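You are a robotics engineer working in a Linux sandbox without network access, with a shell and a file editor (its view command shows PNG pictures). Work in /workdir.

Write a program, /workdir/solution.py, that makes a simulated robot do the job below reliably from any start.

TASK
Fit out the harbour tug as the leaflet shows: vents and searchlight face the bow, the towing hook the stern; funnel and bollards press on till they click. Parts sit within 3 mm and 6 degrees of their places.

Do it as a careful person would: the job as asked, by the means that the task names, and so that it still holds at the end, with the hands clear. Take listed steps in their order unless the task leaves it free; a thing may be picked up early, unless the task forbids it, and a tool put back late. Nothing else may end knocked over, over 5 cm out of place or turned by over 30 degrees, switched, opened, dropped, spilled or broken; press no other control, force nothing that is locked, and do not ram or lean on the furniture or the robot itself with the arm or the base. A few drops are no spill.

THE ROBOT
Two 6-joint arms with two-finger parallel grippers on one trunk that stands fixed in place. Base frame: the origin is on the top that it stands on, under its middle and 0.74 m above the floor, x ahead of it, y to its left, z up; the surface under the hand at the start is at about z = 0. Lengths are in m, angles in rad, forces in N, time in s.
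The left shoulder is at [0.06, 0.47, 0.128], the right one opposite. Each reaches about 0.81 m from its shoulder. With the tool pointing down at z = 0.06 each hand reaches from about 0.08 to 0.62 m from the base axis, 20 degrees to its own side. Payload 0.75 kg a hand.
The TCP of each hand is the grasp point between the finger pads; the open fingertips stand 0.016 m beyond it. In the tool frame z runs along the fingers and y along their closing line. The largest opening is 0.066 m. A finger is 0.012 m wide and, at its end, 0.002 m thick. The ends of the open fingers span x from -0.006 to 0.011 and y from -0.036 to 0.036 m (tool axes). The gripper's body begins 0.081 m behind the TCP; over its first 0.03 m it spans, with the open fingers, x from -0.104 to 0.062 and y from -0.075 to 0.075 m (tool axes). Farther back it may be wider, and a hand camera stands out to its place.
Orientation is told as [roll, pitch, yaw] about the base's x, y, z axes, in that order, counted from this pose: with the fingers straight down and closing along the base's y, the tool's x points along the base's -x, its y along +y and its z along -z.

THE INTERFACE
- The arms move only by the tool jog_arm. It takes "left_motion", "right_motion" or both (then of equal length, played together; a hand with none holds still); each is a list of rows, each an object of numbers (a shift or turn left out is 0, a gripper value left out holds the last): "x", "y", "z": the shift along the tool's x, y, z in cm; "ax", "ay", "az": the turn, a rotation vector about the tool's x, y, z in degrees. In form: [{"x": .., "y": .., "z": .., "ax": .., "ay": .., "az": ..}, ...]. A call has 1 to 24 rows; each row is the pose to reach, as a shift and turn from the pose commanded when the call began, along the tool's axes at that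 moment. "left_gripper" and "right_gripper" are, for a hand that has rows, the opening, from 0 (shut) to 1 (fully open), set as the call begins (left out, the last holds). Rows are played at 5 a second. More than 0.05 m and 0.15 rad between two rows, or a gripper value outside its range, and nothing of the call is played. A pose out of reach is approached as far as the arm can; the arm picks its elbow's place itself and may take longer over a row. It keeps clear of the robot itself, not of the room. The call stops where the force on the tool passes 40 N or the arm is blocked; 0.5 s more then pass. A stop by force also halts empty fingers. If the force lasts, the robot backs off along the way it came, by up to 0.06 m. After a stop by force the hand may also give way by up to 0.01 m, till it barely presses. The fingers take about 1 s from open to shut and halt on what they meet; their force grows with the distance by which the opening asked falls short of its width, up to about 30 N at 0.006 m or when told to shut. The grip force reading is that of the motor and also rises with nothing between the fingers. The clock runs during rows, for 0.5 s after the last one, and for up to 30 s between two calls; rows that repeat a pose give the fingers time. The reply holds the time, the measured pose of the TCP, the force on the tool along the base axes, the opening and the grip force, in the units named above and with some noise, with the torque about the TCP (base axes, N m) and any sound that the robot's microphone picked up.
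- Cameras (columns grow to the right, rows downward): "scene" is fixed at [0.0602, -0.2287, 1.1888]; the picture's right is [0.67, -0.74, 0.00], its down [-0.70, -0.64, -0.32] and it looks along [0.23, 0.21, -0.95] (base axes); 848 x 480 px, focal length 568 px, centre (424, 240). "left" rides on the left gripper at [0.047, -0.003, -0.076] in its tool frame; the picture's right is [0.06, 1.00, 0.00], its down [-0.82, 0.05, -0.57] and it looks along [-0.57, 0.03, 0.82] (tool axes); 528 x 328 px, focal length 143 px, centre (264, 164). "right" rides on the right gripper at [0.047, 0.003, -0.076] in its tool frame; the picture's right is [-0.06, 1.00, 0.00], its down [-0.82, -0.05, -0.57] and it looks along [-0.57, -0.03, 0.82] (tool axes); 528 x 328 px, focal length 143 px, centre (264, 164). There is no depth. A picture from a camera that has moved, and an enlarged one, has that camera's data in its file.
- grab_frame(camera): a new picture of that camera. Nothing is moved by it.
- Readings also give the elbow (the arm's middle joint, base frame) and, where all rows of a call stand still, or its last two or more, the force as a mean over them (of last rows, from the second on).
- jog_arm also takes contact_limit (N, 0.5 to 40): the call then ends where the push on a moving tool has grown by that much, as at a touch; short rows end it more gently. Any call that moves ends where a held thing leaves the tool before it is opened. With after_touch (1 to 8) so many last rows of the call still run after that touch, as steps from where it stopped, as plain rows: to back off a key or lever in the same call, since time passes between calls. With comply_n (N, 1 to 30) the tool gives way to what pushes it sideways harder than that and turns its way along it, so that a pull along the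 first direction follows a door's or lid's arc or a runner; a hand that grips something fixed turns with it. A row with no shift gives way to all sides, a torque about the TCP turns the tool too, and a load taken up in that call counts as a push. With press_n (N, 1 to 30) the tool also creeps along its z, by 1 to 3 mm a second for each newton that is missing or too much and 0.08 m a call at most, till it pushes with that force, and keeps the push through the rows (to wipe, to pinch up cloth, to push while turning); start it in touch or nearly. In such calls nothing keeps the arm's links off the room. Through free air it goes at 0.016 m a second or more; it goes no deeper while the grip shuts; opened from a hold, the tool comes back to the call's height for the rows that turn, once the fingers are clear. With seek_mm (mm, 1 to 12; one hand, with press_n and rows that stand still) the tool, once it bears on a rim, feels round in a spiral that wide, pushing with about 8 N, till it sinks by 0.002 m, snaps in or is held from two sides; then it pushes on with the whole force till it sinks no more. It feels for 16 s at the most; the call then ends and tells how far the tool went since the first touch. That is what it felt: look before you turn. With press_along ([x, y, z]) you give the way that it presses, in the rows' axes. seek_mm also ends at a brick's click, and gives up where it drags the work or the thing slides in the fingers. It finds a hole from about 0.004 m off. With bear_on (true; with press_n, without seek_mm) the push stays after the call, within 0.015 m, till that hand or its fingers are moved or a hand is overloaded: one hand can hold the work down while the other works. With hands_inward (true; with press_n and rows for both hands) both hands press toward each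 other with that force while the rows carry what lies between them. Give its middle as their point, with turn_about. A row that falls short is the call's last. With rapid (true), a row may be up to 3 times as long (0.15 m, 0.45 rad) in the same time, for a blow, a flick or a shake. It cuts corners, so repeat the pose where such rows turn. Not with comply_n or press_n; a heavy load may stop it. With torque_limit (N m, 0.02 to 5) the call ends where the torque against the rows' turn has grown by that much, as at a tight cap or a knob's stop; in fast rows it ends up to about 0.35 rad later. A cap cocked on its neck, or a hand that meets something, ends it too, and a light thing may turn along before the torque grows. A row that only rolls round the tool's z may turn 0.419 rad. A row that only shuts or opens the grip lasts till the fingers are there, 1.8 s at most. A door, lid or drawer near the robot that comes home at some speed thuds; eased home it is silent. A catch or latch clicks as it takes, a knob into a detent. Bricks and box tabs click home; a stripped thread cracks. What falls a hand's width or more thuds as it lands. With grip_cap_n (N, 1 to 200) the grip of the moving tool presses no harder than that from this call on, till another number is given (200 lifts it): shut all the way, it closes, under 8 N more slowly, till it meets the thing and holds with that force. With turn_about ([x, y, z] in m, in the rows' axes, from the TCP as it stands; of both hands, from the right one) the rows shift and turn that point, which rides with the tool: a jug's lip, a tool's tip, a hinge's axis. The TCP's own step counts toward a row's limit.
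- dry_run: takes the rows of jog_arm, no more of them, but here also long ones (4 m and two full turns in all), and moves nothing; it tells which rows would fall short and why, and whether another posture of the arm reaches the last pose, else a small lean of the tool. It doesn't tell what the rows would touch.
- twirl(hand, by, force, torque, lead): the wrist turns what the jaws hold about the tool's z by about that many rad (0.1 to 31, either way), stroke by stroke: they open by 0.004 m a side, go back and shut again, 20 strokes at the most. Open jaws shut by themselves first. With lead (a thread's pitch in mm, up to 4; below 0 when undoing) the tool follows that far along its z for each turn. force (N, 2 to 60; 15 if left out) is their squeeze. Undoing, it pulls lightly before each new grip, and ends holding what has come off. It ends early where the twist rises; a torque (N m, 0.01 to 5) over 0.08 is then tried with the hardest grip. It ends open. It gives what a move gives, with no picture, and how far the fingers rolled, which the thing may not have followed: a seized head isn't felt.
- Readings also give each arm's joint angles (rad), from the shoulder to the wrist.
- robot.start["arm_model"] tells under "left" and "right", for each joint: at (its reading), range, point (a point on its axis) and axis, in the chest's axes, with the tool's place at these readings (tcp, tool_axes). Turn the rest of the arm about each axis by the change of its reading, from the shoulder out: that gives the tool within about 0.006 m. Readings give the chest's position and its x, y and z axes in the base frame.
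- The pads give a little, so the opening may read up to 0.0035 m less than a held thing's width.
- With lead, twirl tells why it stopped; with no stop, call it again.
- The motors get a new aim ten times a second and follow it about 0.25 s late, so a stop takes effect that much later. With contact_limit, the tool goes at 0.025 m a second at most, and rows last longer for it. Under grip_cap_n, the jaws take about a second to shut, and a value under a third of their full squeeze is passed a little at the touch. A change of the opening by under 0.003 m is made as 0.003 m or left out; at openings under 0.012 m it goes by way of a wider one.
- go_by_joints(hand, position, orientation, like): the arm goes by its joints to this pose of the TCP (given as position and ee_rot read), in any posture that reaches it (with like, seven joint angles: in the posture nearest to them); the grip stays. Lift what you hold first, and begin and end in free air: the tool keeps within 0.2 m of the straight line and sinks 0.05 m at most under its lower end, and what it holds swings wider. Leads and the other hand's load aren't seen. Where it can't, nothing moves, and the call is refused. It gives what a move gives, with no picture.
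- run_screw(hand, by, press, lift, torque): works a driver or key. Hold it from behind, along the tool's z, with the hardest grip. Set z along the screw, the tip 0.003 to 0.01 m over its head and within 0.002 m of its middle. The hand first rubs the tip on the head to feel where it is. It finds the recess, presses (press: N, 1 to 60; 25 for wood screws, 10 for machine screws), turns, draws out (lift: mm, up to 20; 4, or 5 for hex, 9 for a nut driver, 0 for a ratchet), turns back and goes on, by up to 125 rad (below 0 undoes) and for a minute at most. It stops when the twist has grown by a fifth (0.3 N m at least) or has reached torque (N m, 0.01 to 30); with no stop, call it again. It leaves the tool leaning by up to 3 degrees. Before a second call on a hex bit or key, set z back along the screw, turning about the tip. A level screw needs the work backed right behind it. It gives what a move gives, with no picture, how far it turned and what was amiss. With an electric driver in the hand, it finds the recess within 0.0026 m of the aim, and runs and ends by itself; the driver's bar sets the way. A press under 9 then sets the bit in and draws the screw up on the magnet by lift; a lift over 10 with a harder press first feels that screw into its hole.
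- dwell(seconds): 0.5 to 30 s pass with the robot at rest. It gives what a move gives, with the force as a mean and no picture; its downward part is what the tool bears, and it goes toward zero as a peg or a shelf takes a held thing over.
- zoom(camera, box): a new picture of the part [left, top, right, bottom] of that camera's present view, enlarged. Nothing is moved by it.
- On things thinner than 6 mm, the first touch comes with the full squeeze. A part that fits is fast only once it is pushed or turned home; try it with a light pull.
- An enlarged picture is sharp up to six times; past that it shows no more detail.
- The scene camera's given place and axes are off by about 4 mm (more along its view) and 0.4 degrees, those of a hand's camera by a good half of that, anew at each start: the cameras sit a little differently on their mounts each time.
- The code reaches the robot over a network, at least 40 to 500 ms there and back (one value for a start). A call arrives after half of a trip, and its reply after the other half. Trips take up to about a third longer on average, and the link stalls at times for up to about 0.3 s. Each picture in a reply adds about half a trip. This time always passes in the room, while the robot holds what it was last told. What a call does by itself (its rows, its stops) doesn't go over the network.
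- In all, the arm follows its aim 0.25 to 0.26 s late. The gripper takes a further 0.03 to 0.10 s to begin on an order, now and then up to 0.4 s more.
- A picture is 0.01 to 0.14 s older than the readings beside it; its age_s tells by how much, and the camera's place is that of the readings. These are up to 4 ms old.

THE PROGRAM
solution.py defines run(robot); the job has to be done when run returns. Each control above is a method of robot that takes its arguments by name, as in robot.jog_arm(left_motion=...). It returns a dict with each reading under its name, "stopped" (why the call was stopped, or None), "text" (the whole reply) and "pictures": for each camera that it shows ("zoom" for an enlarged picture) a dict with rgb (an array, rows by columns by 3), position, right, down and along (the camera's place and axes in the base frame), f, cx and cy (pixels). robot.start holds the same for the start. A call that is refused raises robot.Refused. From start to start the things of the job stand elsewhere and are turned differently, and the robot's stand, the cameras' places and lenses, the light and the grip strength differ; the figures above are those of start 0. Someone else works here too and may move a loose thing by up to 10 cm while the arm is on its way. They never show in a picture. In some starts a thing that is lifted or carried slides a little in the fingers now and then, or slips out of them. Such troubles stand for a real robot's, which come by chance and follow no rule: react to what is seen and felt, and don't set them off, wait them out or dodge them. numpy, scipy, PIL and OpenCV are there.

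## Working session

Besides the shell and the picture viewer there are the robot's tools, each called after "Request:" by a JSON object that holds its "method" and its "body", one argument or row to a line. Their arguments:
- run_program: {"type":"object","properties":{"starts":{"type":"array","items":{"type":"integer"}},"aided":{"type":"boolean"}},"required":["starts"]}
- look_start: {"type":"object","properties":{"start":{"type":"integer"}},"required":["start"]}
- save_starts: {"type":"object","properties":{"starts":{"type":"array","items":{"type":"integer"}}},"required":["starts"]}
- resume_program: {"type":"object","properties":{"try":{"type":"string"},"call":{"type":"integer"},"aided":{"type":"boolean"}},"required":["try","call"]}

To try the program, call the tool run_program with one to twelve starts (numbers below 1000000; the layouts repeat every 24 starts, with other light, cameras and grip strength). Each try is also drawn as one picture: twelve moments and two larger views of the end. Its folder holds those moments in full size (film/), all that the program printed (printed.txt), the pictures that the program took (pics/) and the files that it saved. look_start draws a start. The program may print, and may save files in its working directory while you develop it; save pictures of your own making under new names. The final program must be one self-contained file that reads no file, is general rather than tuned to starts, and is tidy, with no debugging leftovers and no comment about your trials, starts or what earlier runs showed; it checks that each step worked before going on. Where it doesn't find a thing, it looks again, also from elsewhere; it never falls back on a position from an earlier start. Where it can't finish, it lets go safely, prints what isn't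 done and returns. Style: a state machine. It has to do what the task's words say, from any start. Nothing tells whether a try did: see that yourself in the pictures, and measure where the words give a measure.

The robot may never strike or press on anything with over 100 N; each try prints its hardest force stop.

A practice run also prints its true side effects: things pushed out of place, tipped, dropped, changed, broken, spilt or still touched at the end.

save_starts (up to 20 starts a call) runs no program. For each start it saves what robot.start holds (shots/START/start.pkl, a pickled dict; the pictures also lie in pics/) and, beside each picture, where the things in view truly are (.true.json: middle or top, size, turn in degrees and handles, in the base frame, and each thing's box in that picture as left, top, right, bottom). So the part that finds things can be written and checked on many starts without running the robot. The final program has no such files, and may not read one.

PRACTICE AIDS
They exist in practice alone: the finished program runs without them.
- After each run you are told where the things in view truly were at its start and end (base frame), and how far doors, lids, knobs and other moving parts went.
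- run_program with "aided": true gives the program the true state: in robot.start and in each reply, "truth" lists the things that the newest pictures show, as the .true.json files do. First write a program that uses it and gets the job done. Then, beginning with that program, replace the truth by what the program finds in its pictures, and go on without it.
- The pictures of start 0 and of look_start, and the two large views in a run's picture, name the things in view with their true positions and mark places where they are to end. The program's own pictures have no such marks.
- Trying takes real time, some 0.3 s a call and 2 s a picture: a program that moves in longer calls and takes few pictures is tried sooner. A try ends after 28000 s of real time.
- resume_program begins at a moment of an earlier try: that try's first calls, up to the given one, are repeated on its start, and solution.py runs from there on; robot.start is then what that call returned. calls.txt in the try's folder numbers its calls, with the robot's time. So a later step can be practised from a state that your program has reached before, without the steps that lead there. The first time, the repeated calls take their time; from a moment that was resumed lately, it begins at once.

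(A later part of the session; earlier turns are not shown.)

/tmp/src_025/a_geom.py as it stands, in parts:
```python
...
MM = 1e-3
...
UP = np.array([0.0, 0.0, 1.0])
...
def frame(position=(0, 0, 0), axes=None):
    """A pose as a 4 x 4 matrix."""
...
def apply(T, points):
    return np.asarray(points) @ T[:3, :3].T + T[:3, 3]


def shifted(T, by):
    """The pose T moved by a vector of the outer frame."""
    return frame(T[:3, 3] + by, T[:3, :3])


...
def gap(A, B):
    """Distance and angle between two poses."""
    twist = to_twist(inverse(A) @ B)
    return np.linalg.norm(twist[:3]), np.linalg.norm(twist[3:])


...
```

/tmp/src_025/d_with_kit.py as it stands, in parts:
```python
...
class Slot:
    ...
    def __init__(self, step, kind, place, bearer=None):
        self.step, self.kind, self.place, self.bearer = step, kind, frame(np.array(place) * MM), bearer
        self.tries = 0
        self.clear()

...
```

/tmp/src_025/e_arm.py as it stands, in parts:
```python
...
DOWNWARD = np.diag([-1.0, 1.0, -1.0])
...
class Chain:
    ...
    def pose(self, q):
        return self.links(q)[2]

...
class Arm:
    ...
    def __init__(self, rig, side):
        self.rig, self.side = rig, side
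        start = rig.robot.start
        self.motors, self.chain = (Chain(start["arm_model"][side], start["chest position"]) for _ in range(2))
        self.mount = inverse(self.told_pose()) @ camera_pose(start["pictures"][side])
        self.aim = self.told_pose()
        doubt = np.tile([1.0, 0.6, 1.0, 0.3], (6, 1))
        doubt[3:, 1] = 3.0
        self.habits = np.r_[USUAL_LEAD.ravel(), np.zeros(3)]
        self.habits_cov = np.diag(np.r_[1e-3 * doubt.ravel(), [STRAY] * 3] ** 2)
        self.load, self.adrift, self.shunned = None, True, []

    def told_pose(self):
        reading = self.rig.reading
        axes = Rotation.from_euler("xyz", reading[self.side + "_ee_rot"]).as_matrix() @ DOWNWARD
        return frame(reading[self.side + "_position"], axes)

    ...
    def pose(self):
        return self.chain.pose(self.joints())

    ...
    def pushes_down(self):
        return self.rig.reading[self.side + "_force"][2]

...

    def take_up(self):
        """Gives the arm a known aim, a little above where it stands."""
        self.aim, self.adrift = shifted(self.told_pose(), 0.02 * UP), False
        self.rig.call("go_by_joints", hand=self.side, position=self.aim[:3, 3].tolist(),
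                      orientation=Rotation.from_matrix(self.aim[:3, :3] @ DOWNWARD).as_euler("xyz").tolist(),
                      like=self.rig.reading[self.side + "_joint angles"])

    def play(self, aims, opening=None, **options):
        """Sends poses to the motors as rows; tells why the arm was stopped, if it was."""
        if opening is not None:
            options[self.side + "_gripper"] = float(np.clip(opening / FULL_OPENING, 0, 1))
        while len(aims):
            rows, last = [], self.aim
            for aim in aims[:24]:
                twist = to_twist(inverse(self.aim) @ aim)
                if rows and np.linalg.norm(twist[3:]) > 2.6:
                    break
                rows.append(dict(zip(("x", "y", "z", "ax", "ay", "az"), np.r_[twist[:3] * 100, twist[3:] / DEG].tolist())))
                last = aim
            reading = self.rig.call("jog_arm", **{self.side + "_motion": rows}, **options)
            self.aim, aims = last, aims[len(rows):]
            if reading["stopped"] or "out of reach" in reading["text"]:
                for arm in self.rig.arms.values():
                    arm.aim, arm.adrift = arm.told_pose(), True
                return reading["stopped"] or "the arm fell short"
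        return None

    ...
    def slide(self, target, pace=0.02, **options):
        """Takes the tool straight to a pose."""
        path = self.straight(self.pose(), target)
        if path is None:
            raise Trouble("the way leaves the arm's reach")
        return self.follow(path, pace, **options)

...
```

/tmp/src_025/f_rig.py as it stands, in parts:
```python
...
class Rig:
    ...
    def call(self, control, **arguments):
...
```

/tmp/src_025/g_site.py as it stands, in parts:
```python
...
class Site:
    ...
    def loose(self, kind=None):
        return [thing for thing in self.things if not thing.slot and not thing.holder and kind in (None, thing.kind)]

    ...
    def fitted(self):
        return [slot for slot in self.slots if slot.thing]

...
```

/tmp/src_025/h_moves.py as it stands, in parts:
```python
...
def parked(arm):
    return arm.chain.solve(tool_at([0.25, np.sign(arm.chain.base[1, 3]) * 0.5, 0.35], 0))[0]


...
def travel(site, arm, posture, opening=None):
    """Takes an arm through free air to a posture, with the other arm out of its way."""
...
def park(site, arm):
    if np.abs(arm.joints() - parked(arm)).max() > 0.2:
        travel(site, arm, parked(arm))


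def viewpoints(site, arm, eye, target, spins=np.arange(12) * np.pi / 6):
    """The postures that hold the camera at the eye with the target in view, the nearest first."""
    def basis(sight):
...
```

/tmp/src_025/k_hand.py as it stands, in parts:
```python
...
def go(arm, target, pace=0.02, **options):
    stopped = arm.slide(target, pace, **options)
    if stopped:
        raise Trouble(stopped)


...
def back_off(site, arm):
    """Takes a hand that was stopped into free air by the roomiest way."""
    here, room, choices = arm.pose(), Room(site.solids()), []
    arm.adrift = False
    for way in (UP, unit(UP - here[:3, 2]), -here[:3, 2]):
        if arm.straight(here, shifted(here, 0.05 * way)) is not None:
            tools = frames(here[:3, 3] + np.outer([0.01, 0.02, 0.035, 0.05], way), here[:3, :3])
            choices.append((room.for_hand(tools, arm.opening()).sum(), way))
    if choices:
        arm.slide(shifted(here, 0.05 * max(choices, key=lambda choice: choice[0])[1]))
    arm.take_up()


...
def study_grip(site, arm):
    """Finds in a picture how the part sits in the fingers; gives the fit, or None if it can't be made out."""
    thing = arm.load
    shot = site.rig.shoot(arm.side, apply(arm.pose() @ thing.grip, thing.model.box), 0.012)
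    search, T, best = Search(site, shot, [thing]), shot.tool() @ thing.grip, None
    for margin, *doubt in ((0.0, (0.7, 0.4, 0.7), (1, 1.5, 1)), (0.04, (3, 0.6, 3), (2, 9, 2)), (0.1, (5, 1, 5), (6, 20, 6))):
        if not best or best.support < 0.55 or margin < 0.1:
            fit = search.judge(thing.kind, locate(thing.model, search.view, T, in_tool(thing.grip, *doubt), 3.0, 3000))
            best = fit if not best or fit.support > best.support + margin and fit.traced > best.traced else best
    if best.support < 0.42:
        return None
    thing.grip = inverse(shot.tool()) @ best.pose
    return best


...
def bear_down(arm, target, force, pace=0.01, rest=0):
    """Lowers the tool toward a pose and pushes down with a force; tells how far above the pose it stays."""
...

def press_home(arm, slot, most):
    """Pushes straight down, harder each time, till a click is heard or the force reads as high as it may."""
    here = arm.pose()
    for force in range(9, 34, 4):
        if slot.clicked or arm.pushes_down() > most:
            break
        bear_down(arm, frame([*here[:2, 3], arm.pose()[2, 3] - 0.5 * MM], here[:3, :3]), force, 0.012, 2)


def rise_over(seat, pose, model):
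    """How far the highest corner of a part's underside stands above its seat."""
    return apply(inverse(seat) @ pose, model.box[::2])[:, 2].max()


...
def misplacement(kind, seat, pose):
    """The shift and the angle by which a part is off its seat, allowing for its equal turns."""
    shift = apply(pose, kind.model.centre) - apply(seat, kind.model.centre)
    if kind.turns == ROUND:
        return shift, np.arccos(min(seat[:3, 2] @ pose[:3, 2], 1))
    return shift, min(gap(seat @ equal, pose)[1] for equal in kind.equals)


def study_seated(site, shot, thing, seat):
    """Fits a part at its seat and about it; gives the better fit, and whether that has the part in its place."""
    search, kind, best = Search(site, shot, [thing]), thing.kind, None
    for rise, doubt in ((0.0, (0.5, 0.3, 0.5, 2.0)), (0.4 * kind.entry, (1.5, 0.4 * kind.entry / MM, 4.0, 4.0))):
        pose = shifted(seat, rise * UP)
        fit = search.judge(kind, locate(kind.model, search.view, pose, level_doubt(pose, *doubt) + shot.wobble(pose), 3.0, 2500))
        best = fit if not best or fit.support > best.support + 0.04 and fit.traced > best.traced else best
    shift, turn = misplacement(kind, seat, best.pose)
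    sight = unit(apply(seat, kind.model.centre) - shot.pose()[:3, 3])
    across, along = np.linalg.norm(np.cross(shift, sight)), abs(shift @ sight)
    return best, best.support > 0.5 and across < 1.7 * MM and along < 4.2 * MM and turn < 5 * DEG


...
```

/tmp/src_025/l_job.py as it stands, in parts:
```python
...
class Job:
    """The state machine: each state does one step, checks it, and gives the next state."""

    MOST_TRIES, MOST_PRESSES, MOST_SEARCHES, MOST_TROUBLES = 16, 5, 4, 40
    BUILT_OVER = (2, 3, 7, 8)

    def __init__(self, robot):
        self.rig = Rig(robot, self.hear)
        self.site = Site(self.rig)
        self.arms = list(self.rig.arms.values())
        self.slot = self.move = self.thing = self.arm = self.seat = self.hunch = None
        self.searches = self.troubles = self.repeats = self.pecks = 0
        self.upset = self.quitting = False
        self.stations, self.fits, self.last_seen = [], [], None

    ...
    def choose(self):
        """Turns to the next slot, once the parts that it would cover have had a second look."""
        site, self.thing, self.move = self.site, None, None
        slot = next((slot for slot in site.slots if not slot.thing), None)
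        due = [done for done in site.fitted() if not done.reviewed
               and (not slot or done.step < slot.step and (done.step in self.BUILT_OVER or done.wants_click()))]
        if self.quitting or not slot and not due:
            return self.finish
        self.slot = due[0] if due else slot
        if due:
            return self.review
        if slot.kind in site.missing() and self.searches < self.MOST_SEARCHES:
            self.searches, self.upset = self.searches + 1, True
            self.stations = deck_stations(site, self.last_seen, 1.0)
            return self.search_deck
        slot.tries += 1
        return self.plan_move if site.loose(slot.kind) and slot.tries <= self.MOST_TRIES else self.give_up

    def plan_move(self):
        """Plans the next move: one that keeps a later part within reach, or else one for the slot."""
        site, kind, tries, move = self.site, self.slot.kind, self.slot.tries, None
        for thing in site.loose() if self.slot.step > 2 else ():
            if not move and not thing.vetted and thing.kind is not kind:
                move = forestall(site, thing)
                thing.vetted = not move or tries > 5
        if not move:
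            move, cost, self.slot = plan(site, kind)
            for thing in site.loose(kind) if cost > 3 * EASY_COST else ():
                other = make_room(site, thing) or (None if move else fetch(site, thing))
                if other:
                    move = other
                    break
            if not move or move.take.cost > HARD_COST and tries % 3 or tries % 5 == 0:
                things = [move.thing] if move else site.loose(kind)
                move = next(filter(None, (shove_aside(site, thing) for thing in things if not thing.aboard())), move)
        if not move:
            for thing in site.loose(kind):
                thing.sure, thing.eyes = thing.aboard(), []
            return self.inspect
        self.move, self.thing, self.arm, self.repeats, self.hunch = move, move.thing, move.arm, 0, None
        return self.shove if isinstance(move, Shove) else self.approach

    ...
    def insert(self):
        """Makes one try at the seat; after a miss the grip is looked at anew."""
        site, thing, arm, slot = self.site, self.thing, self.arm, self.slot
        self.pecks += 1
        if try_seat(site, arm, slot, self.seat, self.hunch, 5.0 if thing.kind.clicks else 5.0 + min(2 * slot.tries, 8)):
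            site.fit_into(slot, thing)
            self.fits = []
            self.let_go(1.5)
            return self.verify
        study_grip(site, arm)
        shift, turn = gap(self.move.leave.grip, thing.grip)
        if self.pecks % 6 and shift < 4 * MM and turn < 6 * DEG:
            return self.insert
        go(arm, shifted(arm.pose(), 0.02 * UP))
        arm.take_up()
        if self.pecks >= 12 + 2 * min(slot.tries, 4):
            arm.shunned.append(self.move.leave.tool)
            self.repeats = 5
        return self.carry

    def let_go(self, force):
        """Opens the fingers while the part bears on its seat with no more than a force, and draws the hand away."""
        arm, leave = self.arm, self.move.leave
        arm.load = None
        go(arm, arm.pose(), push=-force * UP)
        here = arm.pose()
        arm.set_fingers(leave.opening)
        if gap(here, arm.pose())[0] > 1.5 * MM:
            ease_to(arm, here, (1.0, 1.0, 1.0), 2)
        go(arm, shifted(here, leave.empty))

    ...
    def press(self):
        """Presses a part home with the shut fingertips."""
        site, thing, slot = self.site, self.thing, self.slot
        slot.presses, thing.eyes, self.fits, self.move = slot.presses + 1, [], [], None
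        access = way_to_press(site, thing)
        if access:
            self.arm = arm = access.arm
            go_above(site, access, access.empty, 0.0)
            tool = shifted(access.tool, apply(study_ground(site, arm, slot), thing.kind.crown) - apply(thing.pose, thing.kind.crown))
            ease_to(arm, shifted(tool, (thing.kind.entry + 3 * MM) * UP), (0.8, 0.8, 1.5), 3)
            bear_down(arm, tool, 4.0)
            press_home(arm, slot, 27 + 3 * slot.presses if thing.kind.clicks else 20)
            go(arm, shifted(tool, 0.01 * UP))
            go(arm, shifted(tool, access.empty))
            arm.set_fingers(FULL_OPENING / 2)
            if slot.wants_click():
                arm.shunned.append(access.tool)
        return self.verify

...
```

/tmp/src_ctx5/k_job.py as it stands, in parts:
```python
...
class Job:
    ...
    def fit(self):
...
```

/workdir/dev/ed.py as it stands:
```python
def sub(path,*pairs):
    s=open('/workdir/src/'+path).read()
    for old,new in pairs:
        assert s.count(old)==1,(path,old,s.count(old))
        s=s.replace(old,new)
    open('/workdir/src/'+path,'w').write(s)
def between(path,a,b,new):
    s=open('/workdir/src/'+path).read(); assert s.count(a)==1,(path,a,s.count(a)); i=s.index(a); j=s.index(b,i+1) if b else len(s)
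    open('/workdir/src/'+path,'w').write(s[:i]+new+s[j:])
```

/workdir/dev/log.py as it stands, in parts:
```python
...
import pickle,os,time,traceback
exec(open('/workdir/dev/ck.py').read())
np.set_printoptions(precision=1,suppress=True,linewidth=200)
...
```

```bash
cd /workdir/dev; cat > /tmp/e1.py <<'EOF'
import sys; sys.path.insert(0,'/workdir/dev')
from ed import *
# 1 take_up
sub('e_arm.py',
 ("self.load, self.adrift, self.shunned = None, True, []","self.load, self.shunned = None, []\n        self.adrift = self.aim_guessed = True"),
 ("arm.aim, arm.adrift = arm.told_pose(), True","arm.aim, arm.adrift, arm.aim_guessed = arm.told_pose(), True, True"))
between('e_arm.py',"    def take_up(self):","    def play(",'''    def take_up(self):
        """Gives the arm a known aim, a little above where it stands, if the robot finds a way there."""
        self.adrift, here = False, self.told_pose()
        for aim in (shifted(here, 0.02 * UP), here):
            try:
                self.rig.call("go_by_joints", hand=self.side, position=aim[:3, 3].tolist(),
                              orientation=Rotation.from_matrix(aim[:3, :3] @ DOWNWARD).as_euler("xyz").tolist(),
                              like=self.rig.reading[self.side + "_joint angles"])
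            except Trouble:
                continue
            self.aim, self.aim_guessed = aim, False
            return

''')
sub('h_moves.py',
 ("""        travel(site, arm, parked(arm))

""","""        travel(site, arm, parked(arm))
    if arm.aim_guessed:
        arm.take_up()

"""))
sub('k_hand.py',
 ("""    if choices:
        arm.slide(shifted(here, 0.05 * max(choices, key=lambda choice: choice[0])[1]))
    arm.take_up()
""","""    if choices and here[2, 3] < 0.28:
        arm.slide(shifted(here, 0.05 * max(choices, key=lambda choice: choice[0])[1]))
    arm.take_up()
    if arm.aim_guessed:
        park(site, arm)
"""))
# 2 press
between('k_hand.py',"def press_home(","def rise_over(",'''def press_home(arm, slot, most):
    """Pushes straight down, harder each time, till a click is heard or the force reads as high as it may."""
    here, force = arm.pose(), 9
    while force < 34 and not slot.clicked and arm.pushes_down() < most:
        bear_down(arm, frame([*here[:2, 3], arm.pose()[2, 3] - 0.5 * MM], here[:3, :3]), force, 0.012, 2)
        force += 4 if arm.pushes_down() < 27 else 2


''')
sub('l_job.py',("MOST_TROUBLES = 16, 5, 4, 40","MOST_TROUBLES = 16, 3, 4, 40"),("27 + 3 * slot.presses if","28 + 2 * slot.presses if"))
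# 3 grip
sub('k_hand.py',
 ("""            best = fit if not best or fit.support > best.support + margin and fit.traced > best.traced else best
    if best.support < 0.42:""","""            fit.traced -= 50 * gap(T, fit.pose)[1]
            best = fit if not best or fit.support > best.support + margin and fit.traced > best.traced else best
    if best.support < 0.42:"""))
# 4 seated
sub('k_hand.py',
 ("""        best = fit if not best or fit.support > best.support + 0.04 and fit.traced > best.traced else best
""","""        if not best or fit.support > best.support + (0.13 if best.support > 0.6 else 0.04) and fit.traced > best.traced:
            best = fit
"""),
 ("along < 4.2 * MM","along < 3.5 * MM"),
 ("""    shift = apply(pose, kind.model.centre) - apply(seat, kind.model.centre)
""","""    low = np.minimum(kind.model.centre, [np.inf, np.inf, 0.02])
    shift = apply(pose, low) - apply(seat, low)
"""))
# 5 tries
sub('d_with_kit.py',("        self.tries = 0\n",""))
sub('l_job.py',
 ("self.searches = self.troubles = self.repeats = self.pecks = 0","self.most_fitted = self.tries = self.searches = self.troubles = self.repeats = self.pecks = 0"),
 ("""        slot.tries += 1
        return self.plan_move if site.loose(slot.kind) and slot.tries <= self.MOST_TRIES else self.give_up""",
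  """        self.tries = 1 if len(site.fitted()) > self.most_fitted else self.tries + 1
        self.most_fitted = max(self.most_fitted, len(site.fitted()))
        return self.plan_move if site.loose(slot.kind) and self.tries <= self.MOST_TRIES else self.give_up"""),
 ("self.slot.kind, self.slot.tries, None","self.slot.kind, self.tries, None"),
 ("min(2 * slot.tries, 8)","min(2 * self.tries, 8)"),("min(slot.tries, 4)","min(self.tries, 4)"))
# 6 nudge
sub('l_job.py',
 ('''        """Opens the fingers while the part bears on its seat with no more than a force, and draws the hand away."""
        arm, leave = self.arm, self.move.leave
        arm.load = None
        go(arm, arm.pose(), push=-force * UP)
''','''        """Centres the part, opens the fingers while it bears on its seat with a force, and draws the hand away."""
        arm, leave = self.arm, self.move.leave
        nudge = np.clip(1.5 * (self.seat - arm.pose() @ self.thing.grip)[:3, 3], -MM, MM) * [1, 1, 0]
        arm.load = None
        go(arm, shifted(arm.pose(), nudge), push=-force * UP)
'''))
EOF
python3 /tmp/e1.py; cd /workdir; grep -n "tries" src/*.py; cat src/j_plan.py
```

```text
src/k_hand.py:19:def ease_to(arm, target, within, tries):
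src/k_hand.py:21:    for _ in range(tries):
src/l_job.py:16:        self.most_fitted = self.tries = self.searches = self.troubles = self.repeats = self.pecks = 0
src/l_job.py:128:        self.tries = 1 if len(site.fitted()) > self.most_fitted else self.tries + 1
src/l_job.py:130:        return self.plan_move if site.loose(slot.kind) and self.tries <= self.MOST_TRIES else self.give_up
src/l_job.py:134:        site, kind, tries, move = self.site, self.slot.kind, self.tries, None
src/l_job.py:138:                thing.vetted = not move or tries > 5
src/l_job.py:146:            if not move or move.take.cost > HARD_COST and tries % 3 or tries % 5 == 0:
src/l_job.py:250:        if try_seat(site, arm, slot, self.seat, self.hunch, 5.0 if thing.kind.clicks else 5.0 + min(2 * self.tries, 8)):
src/l_job.py:261:        if self.pecks >= 12 + 2 * min(self.tries, 4):

# ---------------------------------------------------------------- choosing grasps

LEAST_ROOM = -1.5 * MM
SPARE_OPENINGS = np.array([14, 9, 5.5]) * MM
PAD = frame([PAD_MIDDLE * MM, 0, 12 * MM])
# Where room is short the hand may stand askew to a part, which then turns in line with the pads as they close.
SKEW_ANGLES = np.array([(roll, twist) for roll in (0, 11, -11, 22, -22) for twist in (0, 20, -20)]) * DEG
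SKEWS = PAD @ frames(np.zeros(3), spin(0, SKEW_ANGLES[:, 0]) @ spin(2, SKEW_ANGLES[:, 1])) @ inverse(PAD)
SKEW_COSTS = np.abs(SKEW_ANGLES) @ [9.0, 4.0]
STAGING_COST, EASY_COST, HARD_COST = 3.0, 3.0, 8.5


def strain(arm, tools):
    """How awkward tool poses are for an arm; infinite where it can't take them."""
    higher = tools.copy()
    higher[..., 2, 3] += 0.035
    slack = np.minimum(arm.chain.solve(tools)[1], arm.chain.solve(higher)[1])
    lean = np.arccos(np.clip(-tools[..., 2, 2], -1, 1))
    lowest = (tools[..., 2, :3] @ HAND_CORNERS.T).min(-1) + tools[..., 2, 3]
    reach = np.linalg.norm(tools[..., :2, 3] - arm.chain.base[:2, 3], axis=-1)
    cost = 0.6 * lean + 2 * lean ** 2 + 8 * np.maximum(0.25 - slack, 0) + 10 * np.maximum(reach - 0.56, 0)
    for failed in arm.shunned:
        near = np.linalg.norm(tools[..., :3, 3] - failed[:3, 3], axis=-1) < 0.025
        cost = cost + 2.5 * near * np.exp(8 * ((tools[..., :3, :3] * failed[:3, :3]).sum((-1, -2)) - 3))
    return np.where((slack > 0.02) & (lean < 95 * DEG) & (lowest > 0.008), cost, np.inf)


def tightness(room):
    return (np.maximum(6 * MM - room, 0) / (3 * MM)) ** 2


def girth(model, T):
    """The opening at which the finger blades just clear a part that has the pose T in the tool frame."""
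    x, y, z = apply(T, model.points).T / MM
    back = FINGERTIP - z
    between = (back > -1) & (back < 35) & (np.abs(x - PAD_MIDDLE + 0.08 * back) < 6 + 0.28 * back)
    return 2 * (np.abs(y) - 0.1 * np.maximum(back, 0))[between].max(initial=0) * MM


class Access:
    """How a hand gets at a part: the tool's pose, the opening, and shifts that lead away empty and loaded."""

    def __init__(self, arm, tool, grip, opening, empty, loaded, cost):
        self.arm, self.tool, self.grip, self.opening = arm, tool, grip, opening
        self.empty, self.loaded, self.cost = empty, loaded, cost


class Stance:
    """A pose in which a part is to be taken or left; it is seated if it fits into something there."""

    def __init__(self, room, kind, pose, seated=False, askew=False):
        self.room, self.kind, self.pose, self.seated, self.known = room, kind, pose, seated, {}
        self.skews, self.weight = len(SKEWS) if askew else 1, 1.5 if seated else 1.0

    def own_room(self, tools, opening, pose=None):
        points = carried(inverse(self.pose if pose is None else pose) @ tools, hand_at(opening))
        return (self.kind.model.cover.distance(points, 0.02).reshape(len(tools), -1) - 0.5 * HAND_ROOM).min(1)

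    def reachable(self, arm, tool, shifts):
        tools = frames(tool[:3, 3] + shifts, tool[:3, :3])
        postures, slack = arm.chain.solve(tools)
        return tools, np.where(slack > 0, self.room.for_links(arm, postures), -1)

    def leads_out(self, arm, tool, opening, load=None):
        """Whether the arm can rise into free air from a tool pose."""
        q = arm.chain.solve(tool)[0]
        return any(True for _ in Router(self.room, arm, [q], opening, load, 0.006).ways_up(q, 0.25))

    def way_empty(self, arm, tool, opening):
        """The least room on the way that frees the open hand, and its shift."""
        best = (LEAST_ROOM, None)
        for way in (-tool[:3, 2], UP, unit(UP - tool[:3, 2]))[:3 if tool[2, 2] > -0.99 else 1]:
            for length in (0.045, 0.03, 0.07, 0.1, 0.13):
                tools, links = self.reachable(arm, tool, np.outer(np.linspace(0, length, 9)[1:], way))
                own = self.own_room(tools, opening)
                room = min(links.min(), self.room.for_hand(tools, opening).min(), own.min() + 3 * MM)
                if room <= best[0] and length < 0.04:
                    break
                if room > best[0] and own[-1] > 0.009 and self.leads_out(arm, tools[-1], opening):
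                    best = (room, length * way)
                    break
            if best[0] > 5 * MM:
                break
        return best

    def way_loaded(self, arm, tool, grip, width):
        """The shifts that lift the part clear, sideways first if it lies under or hard by something."""
        sideways = [[reach * rot_z(turn)[:, 0] + 3 * MM * UP] for reach in (0.012, 0.025, 0.045)
                    for turn in np.arange(8) * np.pi / 4]
        held = tool @ grip
        start = self.room.for_load(held[None], self.kind.model, floor=False)[0]
        for first in [[]] + sideways * (not self.seated):
            corners = [0 * UP] + first + [sum(first) + (self.kind.entry * self.seated + 0.025) * UP]
            shifts = np.concatenate([np.linspace(a, b, 5)[1:] for a, b in zip(corners, corners[1:])])
            rooms = self.room.for_load(frames(held[:3, 3] + shifts, held[:3, :3]), self.kind.model, floor=False)
            if not self.seated and (rooms < np.minimum(start - 0.5 * MM + 0.1 * np.linalg.norm(shifts, axis=1), 3 * MM)).any():
                continue
            tools, links = self.reachable(arm, tool, shifts)
            if min(links.min(), self.room.for_hand(tools, width).min()) > LEAST_ROOM and self.leads_out(
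                    arm, tools[-1], width, (self.kind.model, grip)):
                return corners[1:]
        return None

    def access(self, arm, tool, grip, width):
        """The best way for a hand to get at the part from a tool pose, to hold it with a grip, or None."""
        least = max(girth(self.kind.model, inverse(tool) @ self.pose), width)
        if not arm.load and (least > FULL_OPENING - 4 * MM or self.own_room(np.eye(4)[None], width + 3.2 * MM, grip)[0] < 0):
            return None
        openings, best, loaded = np.unique(np.clip(least + SPARE_OPENINGS, 0.013, FULL_OPENING))[::-1], None, None
        for opening in openings:
            cost = (openings[0] - opening) / (8 * MM)
            room = self.room.for_hand(tool[None], opening)[0]
            if room < LEAST_ROOM or best and best.cost <= cost + tightness(room):
                continue
            on_the_way, empty = self.way_empty(arm, tool, opening)
            loaded = loaded or empty is not None and self.way_loaded(arm, tool, grip, width)
            if loaded is None:
                return None
            cost += tightness(min(room, on_the_way)) + 1.5 * (len(loaded or ()) > 1)
            if empty is not None and (not best or cost < best.cost):
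                best = Access(arm, tool, grip, opening, empty, loaded, cost)
        return best

    def best_access(self, arm, tools, grips, width, extras=0.0, bounds=None):
        """The best access from any of some tool poses, which have extra costs and are known to cost their bounds."""
        costs, best = strain(arm, tools) + extras, None
        bounds = costs if bounds is None else bounds
        for k in np.argsort(bounds)[:min(np.isfinite(bounds).sum(), 10)]:
            if best and best.cost <= bounds[k] + 0.3:
                break
            access = self.access(arm, tools[k], grips[k], width)
            if access:
                access.cost += costs[k]
                best = access if not best or access.cost < best.cost else best
        return best

    def access_with(self, arm, grip, width):
        """The best access for a part that is held already."""
        tools = self.pose @ self.kind.equals @ inverse(grip)
        return self.best_access(arm, tools, [grip] * len(tools), width)

    def bounds(self, arm):
        """The least that each grasp can cost at each skew, by a rough check."""
        if arm not in self.known:
            tools = self.pose @ self.kind.grasps[:, None] @ SKEWS[:self.skews]
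            costs = strain(arm, tools) + SKEW_COSTS[:self.skews]
            near = np.isfinite(costs)
            openings = np.broadcast_to(self.kind.widths[:, None], near.shape)[near] + SPARE_OPENINGS[-1]
            rooms = self.room.roughly_for_hand(tools[near], np.minimum(openings, FULL_OPENING))
            costs[near] += np.where(rooms > LEAST_ROOM, tightness(rooms), np.inf)
            self.known[arm] = costs
        return self.known[arm]

    def family_bounds(self, arm):
        """For each grasp that heads a family, the least that any grasp in it can cost."""
        bounds = np.full(len(self.kind.grasps), np.inf)
        np.minimum.at(bounds, self.kind.families, self.weight * self.bounds(arm).min(1))
        return bounds

    def family_access(self, arm, family):
        if (arm, family) not in self.known:
            members = self.kind.families == family
            grasps = self.kind.grasps[members]
            self.known[arm, family] = self.best_access(
                arm, (self.pose @ grasps[:, None] @ SKEWS[:self.skews]).reshape(-1, 4, 4),
                np.repeat(np.linalg.inv(grasps), self.skews, 0), self.kind.widths[family],
                np.tile(SKEW_COSTS[:self.skews], len(grasps)), self.bounds(arm)[members].ravel())
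        return self.known[arm, family]


class Move:
    """One pick and place with a grasp of a certain family."""

    def __init__(self, thing, target, family, take, leave):
        self.thing, self.target, self.take, self.leave = thing, target, take, leave
        self.arm, self.width = take.arm, thing.kind.widths[family]
        self.cost = thing.kind.costs[family] + take.cost + target.weight * leave.cost


def by_cost(arms, stances, most):
    """Arms and families of grasps, in the order of the least that they can cost at all of some stances."""
    bounds = np.array([sum(stance.family_bounds(arm) for stance in stances) + stances[0].kind.costs for arm in arms])
    for index in np.argsort(bounds, axis=None)[:min(most, np.isfinite(bounds).sum())]:
        yield bounds.flat[index], arms[index // bounds.shape[1]], index % bounds.shape[1]


def best_move(arms, thing, source, target, limit=np.inf):
    """The cheapest move between two stances that costs less than the limit, or None."""
    best = None
    for bound, arm, family in by_cost(arms, (source, target), 80):
        if bound >= (best.cost - 0.3 if best else limit):
            break
        take = source.family_access(arm, family)
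        leave = take and target.family_access(arm, family)
        move = leave and Move(thing, target, family, take, leave)
        if move and move.cost < (best.cost if best else limit):
            best = move
    return best


def workable(arms, stance, count):
    """Some arms and families of grasps that can get at a stance, with their costs, the cheapest first."""
    found = []
    for bound, arm, family in by_cost(arms, [stance], 120):
        if len(found) >= count and bound > min(entry[0] for entry in found) - 0.3:
            break
        access = stance.family_access(arm, family)
        if access:
            found.append((access.cost + stance.kind.costs[family], arm, family))
    return sorted(found, key=lambda entry: entry[0])[:count]


def least_cost(arms, stance):
    return min((cost for cost, _, _ in workable(arms, stance, 1)), default=np.inf)


def source_of(arms, room, thing):
    """A part's stance where it is, with skewed grasps if no plain one is easy."""
    plain = Stance(room, thing.kind, thing.pose)
    return plain if least_cost(arms, plain) < EASY_COST else Stance(room, thing.kind, thing.pose, askew=True)


def free_places(site, thing, keep_clear):
    """Some places spread over the open table where a part could be left, and what speaks against each."""
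    places = np.stack(np.meshgrid(np.arange(0.03, 0.53, 0.02), np.arange(-0.42, 0.43, 0.02), [0.0]), -1).reshape(-1, 3)
    hull, cover = site.hull()[:3, 3], Cover(site.solids([thing]) + list(keep_clear))
    places = places[(places[:, 0] < hull[0] + 0.05) | (np.abs(places[:, 1] - hull[1]) > 0.25)]
    radius = np.linalg.norm(thing.model.size[:2]) / 2
    spare = np.min([cover.distance(places + z * UP, radius + 0.08) for z in (0.012, 0.04, 0.07)], 0) - radius
    costs = np.where(spare > 0.012, 25 * (0.08 - spare) + np.linalg.norm(places - thing.middle(), axis=1), np.inf)
    costs += 30 * np.maximum(np.linalg.norm([places - arm.chain.base[:3, 3] for arm in site.rig.arms.values()], axis=2).min(0) - 0.47, 0)
    found = []
    while len(found) < 10 and np.isfinite(costs.min()):
        found.append((costs.min(), places[costs.argmin()]))
        costs[np.linalg.norm(places - found[-1][1], axis=1) < 0.09] = np.inf
    return found


def stages(site, thing, rest, stances, keep_clear):
    """Poses of a part in one rest on the open table, each with the least that moves to some stances can cost."""
    kind, places = thing.kind, free_places(site, thing, keep_clear)
    turns = spin(2, np.arange(12) * np.pi / 6 / (kind.turns if abs(rest[2, 2]) > 0.99 else 1))
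    poses = np.array([frame(place, turn) @ rest for _, place in places for turn in turns]).reshape(-1, 4, 4)
    tools = rest @ kind.grasps
    clear = (tools[:, 2, 2] < 0.1) & (Room([]).roughly_for_hand(tools, kind.widths + SPARE_OPENINGS[-1]) > LEAST_ROOM)
    least = np.full((len(stances), len(poses)), np.inf)
    for arm in site.rig.arms.values():
        bounds = np.array([stance.family_bounds(arm) + kind.costs for stance in stances])[:, kind.families]
        useful = clear & np.isfinite(bounds).any(0)
        strains = strain(arm, poses[:, None] @ kind.grasps[useful])
        least = np.minimum(least, (bounds[:, None, useful] + strains).min(2, initial=np.inf))
    costs = least.sum(0) + np.repeat([cost for cost, _ in places], len(turns))
    return [(cost, pose) for cost, pose in zip(costs, poses) if cost < np.inf]


def move_by_stages(site, thing, source, target, limit=np.inf, keep_clear=()):
    """The first of two moves that take a part to its target by way of the table, and their cost together."""
    kind, arms, best = thing.kind, list(site.rig.arms.values()), None
    rests = [rest for rest in kind.rests if rest[2, 2] > (-0.2 if thing.fallen() or kind.clicks else 0.9)]
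    found = [entry for rest in rests for entry in stages(site, thing, rest, (source, target), keep_clear)]
    tried = []
    for bound, pose in sorted(found, key=lambda entry: entry[0]):
        if len(tried) > (5 if best else 15) or bound > limit + 0.5:
            break
        if sum(gap(pose, other)[0] < 0.03 for other in tried) < 3:
            tried.append(pose)
            second = best_move(arms, thing, Stance(target.room, kind, pose), target, limit)
            first = second and best_move(arms, thing, source, Stance(source.room, kind, pose), limit - second.cost)
            if first:
                best, limit = first, first.cost + second.cost
    return best, limit


def move_aside(site, thing, source, keep_clear=()):
    """A move that takes a part to a free place, as upright as it can be turned."""
    for rest in sorted(thing.kind.rests, key=lambda rest: -rest[2, 2]):
        for _, pose in sorted(stages(site, thing, rest, [source], keep_clear), key=lambda entry: entry[0])[:24:4]:
            move = best_move(list(site.rig.arms.values()), thing, source, Stance(source.room, thing.kind, pose))
            if move:
                return move
    return None


def plan(site, kind):
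    """The next move that brings a part of a kind toward a slot, what it costs to get there, and the slot."""
    arms, best = list(site.rig.arms.values()), (None, np.inf, None)
    sources = {thing: source_of(arms, Room(site.solids([thing])), thing) for thing in site.loose(kind)}
    room = Room(site.solids(list(sources)))
    pairs = itertools.product(sources.items(), [(slot, Stance(room, kind, site.place_of(slot), True)) for slot in site.slots_for(kind)])
    pairs = sorted(pairs, key=lambda pair: min((bound for bound, _, _ in by_cost(arms, (pair[0][1], pair[1][1]), 1)), default=np.inf))
    for (thing, source), (slot, target) in pairs:
        move = best_move(arms, thing, source, target, best[1] - 0.3)
        best = (move, move.cost, slot) if move else best
    for (thing, source), (slot, target) in pairs:
        staging = STAGING_COST * (1 + thing.moves)
        if best[1] < staging + 4 * kind.clicks or best[0] and not best[0].target.seated:
            break
        move, cost = move_by_stages(site, thing, source, target, best[1] - staging)
        best = (move, cost + staging, slot) if move else best
    return best


def fetch(site, thing, keep_clear=()):
    """A move that takes a part to where it will be easy to fit from."""
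    slot = site.slots_for(thing.kind)[-1]
    source = source_of(list(site.rig.arms.values()), Room(site.solids([thing])), thing)
    target = Stance(Room(site.solids([thing], slot)), thing.kind, site.place_of(slot), True)
    return move_by_stages(site, thing, source, target, np.inf, keep_clear)[0] or move_aside(site, thing, source, keep_clear)


def make_room(site, thing):
    """A move that takes away a loose part which keeps the hand from another, if that helps much."""
    arms, others = list(site.rig.arms.values()), [other for other in site.loose() if other is not thing]
    alone = source_of(arms, Room(site.solids(site.loose())), thing)
    now = least_cost(arms, source_of(arms, Room(site.solids([thing])), thing))
    for cost, arm, family in workable(arms, alone, 4):
        take = alone.family_access(arm, family)
        tools = frames(take.tool[:3, 3] + np.linspace(0 * UP, take.empty, 6), take.tool[:3, :3])
        rooms = [Room(other.model.placed(other.pose)).for_hand(tools, take.opening, floor=False).min() for other in others]
        swept_out = [(solid, tool) for tool in tools[::5] for solid in HAND_BODY + finger_solids(take.opening)]
        for k in np.argsort(rooms) if cost < now - STAGING_COST else ():
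            move = rooms[k] < 5 * MM and fetch(site, others[k], swept_out)
            if move and move.take.cost < now:
                return move
    return None


def forestall(site, thing):
    """A move that is needed now because the parts fitted meanwhile would keep the hand from a part, or None."""
    arms, slot = list(site.rig.arms.values()), site.slots_for(thing.kind)[-1]
    gone = [other for other in site.loose() if site.slots_for(other.kind)[-1].step < slot.step] + [thing]
    later = least_cost(arms, source_of(arms, Room(site.solids(gone, slot)), thing))
    if later < EASY_COST + 1:
        return None
    now = least_cost(arms, source_of(arms, Room(site.solids([thing])), thing))
    alone = least_cost(arms, source_of(arms, Room(site.solids(site.loose())), thing))
    move = alone < later - STAGING_COST and (make_room(site, thing) or now < later - 1 and fetch(site, thing))
    if later > HARD_COST and (not move or move.take.cost > HARD_COST):
        return shove_aside(site, thing) or move or None
    return move or None


def place_for_load(site, arm, width):
    """A stance on the open table, and its access, in which the part can be left that an arm holds; or None."""
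    thing, room = arm.load, Room(site.solids())
    places, hanging = free_places(site, thing, ()), frame(axes=DOWNWARD) @ thing.grip
    lowest = min(apply(hanging, thing.model.points)[:, 2].min(), -(FINGERTIP + 2) * MM)
    for rest in sorted(thing.kind.rests, key=lambda rest: -rest[2, 2]) + [shifted(hanging, -lowest * UP)]:
        poses = np.array([frame(place, turn) @ rest for _, place in places for turn in spin(2, np.arange(12) * np.pi / 6)])
        strains = strain(arm, poses[:, None] @ thing.kind.equals @ inverse(thing.grip)).min(1)
        costs = strains + np.repeat([cost for cost, _ in places], 12)
        for k in np.argsort(costs)[:min(8, (strains < 2 * EASY_COST).sum())]:
            stance = Stance(room, thing.kind, poses[k])
            access = stance.access_with(arm, thing.grip, width)
            if access:
                return stance, access
    return None


def way_back(site, move):
    """A stance, and its access, in which a held part goes back to where it was taken from."""
    take, grip = move.take, move.thing.grip
    return (Stance(Room(site.solids()), move.thing.kind, take.tool @ grip),
            Access(take.arm, take.tool, grip, take.opening, take.empty, take.loaded, take.cost))


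def pointing(tips, leans):
    """Tool poses that bring the shut fingertips to a point, in many turns at each of some leans."""
    turns = np.arange(12) * np.pi / 6
    axes = np.array([rot_z(turn) @ rot_y(lean) @ rot_z(twist - turn) @ DOWNWARD
                     for lean in leans for turn in (turns[:1] if lean == 0 else turns) for twist in turns])
    return frames(tips - axes @ [PAD_MIDDLE * MM, 0, FINGERTIP * MM], axes)


def rough_cost(room, arm, tools, opening=0.0):
    """Roughly what it costs to hold the empty hand at each of some tool poses."""
    costs = strain(arm, tools)
    near = np.isfinite(costs)
    rooms = room.roughly_for_hand(tools[near], np.full(near.sum(), opening))
    costs[near] += np.where(rooms > LEAST_ROOM, tightness(rooms), np.inf)
    return costs


def way_to_press(site, thing):
    """The best access for shut fingers to the top of a part that stands in its seat, or None."""
    top = apply(thing.pose, thing.kind.crown)
    tools, stance, found = pointing(top, (0, 0.12, 0.25)), Stance(Room(site.solids([thing])), thing.kind, thing.pose), []
    for arm in site.rig.arms.values():
        costs = rough_cost(stance.room, arm, tools) + np.linalg.norm(top - arm.chain.base[:3, 3]) * 4
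        for k in np.argsort(costs)[:min(6, np.isfinite(costs).sum())]:
            room, empty = stance.way_empty(arm, shifted(tools[k], 6 * MM * UP), 0.0)
            if empty is not None:
                found.append(Access(arm, tools[k], None, 0.0, empty, None, costs[k] + tightness(room)))
    return min(found, key=lambda access: access.cost, default=None)


class Shove:
    """A slide of a part along the table by shut fingers, which follow the loaded shifts of their access."""

    def __init__(self, thing, take):
        self.thing, self.take, self.arm = thing, take, take.arm


def shoves(site, thing, room):
    """The slides for which a part has room, each with how freely a hand can come down on where it ends."""
    least = min(room.for_load(thing.pose[None], thing.model, floor=False)[0] - MM, 3 * MM)
    for way in spin(2, np.arange(16) * np.pi / 8)[:, :, 0]:
        slides = np.outer(np.arange(1, 11) * 0.01, way)
        free = room.for_load(frames(thing.pose[:3, 3] + slides, thing.pose[:3, :3]), thing.model, floor=False) > least
        for slide in slides[np.cumprod(free & on_table(thing.middle() + 1.5 * slides)) > 0][3::3]:
            tools = pointing((thing.middle() + slide) * [1, 1, 0] + 0.008 * UP, (0, 0.3))
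            costs = np.min([rough_cost(room, arm, tools, 0.05) for arm in site.rig.arms.values()], 0)
            yield slide, np.exp(-costs / EASY_COST).mean()


def shove_aside(site, thing):
    """A shove that takes a part to where it should be easier to get hold of, or None."""
    room, points, found = Room(site.solids([thing])), apply(thing.pose, thing.model.points), []
    low = points[points[:, 2] < 0.028]
    for slide, freedom in shoves(site, thing, room):
        way, middle = unit(slide), low.mean(0) * [1, 1, 0]
        tools = pointing(middle + (((low - middle) @ way).min() - 0.011) * way + 6 * MM * UP, (0, 0.25, 0.5, 0.75))
        for arm in site.rig.arms.values() if freedom > 0 else ():
            costs = rough_cost(room, arm, tools) - np.log(freedom) * 2 - 1.5 * tools[:, :3, 2] @ way
            for k in np.argsort(costs)[:min(6, np.isfinite(costs).sum())]:
                path = frames(tools[k, :3, 3] + np.linspace(0, slide + 5 * MM * way, 6), tools[k, :3, :3])
                found.append((costs[k] + rough_cost(room, arm, path).max(), arm, path))
    stance = Stance(room, thing.kind, thing.pose)
    for cost, arm, path in sorted((entry for entry in found if entry[0] < np.inf), key=lambda entry: entry[0])[:40]:
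        slide = path[-1, :3, 3] - path[0, :3, 3]
        if room.for_hand(path, 0.0).min() > LEAST_ROOM and stance.own_room(path[:1], 0.0)[0] > 2 * MM:
            first = stance.way_empty(arm, path[0], 0.0)[1]
            last = Stance(room, thing.kind, shifted(thing.pose, slide)).way_empty(arm, path[-1], 0.0)[1]
            if first is not None and last is not None:
                back = slide - 4 * MM * unit(slide)
                return Shove(thing, Access(arm, path[0], None, 0.0, first, [slide, back, back + last], cost))
    return None
```

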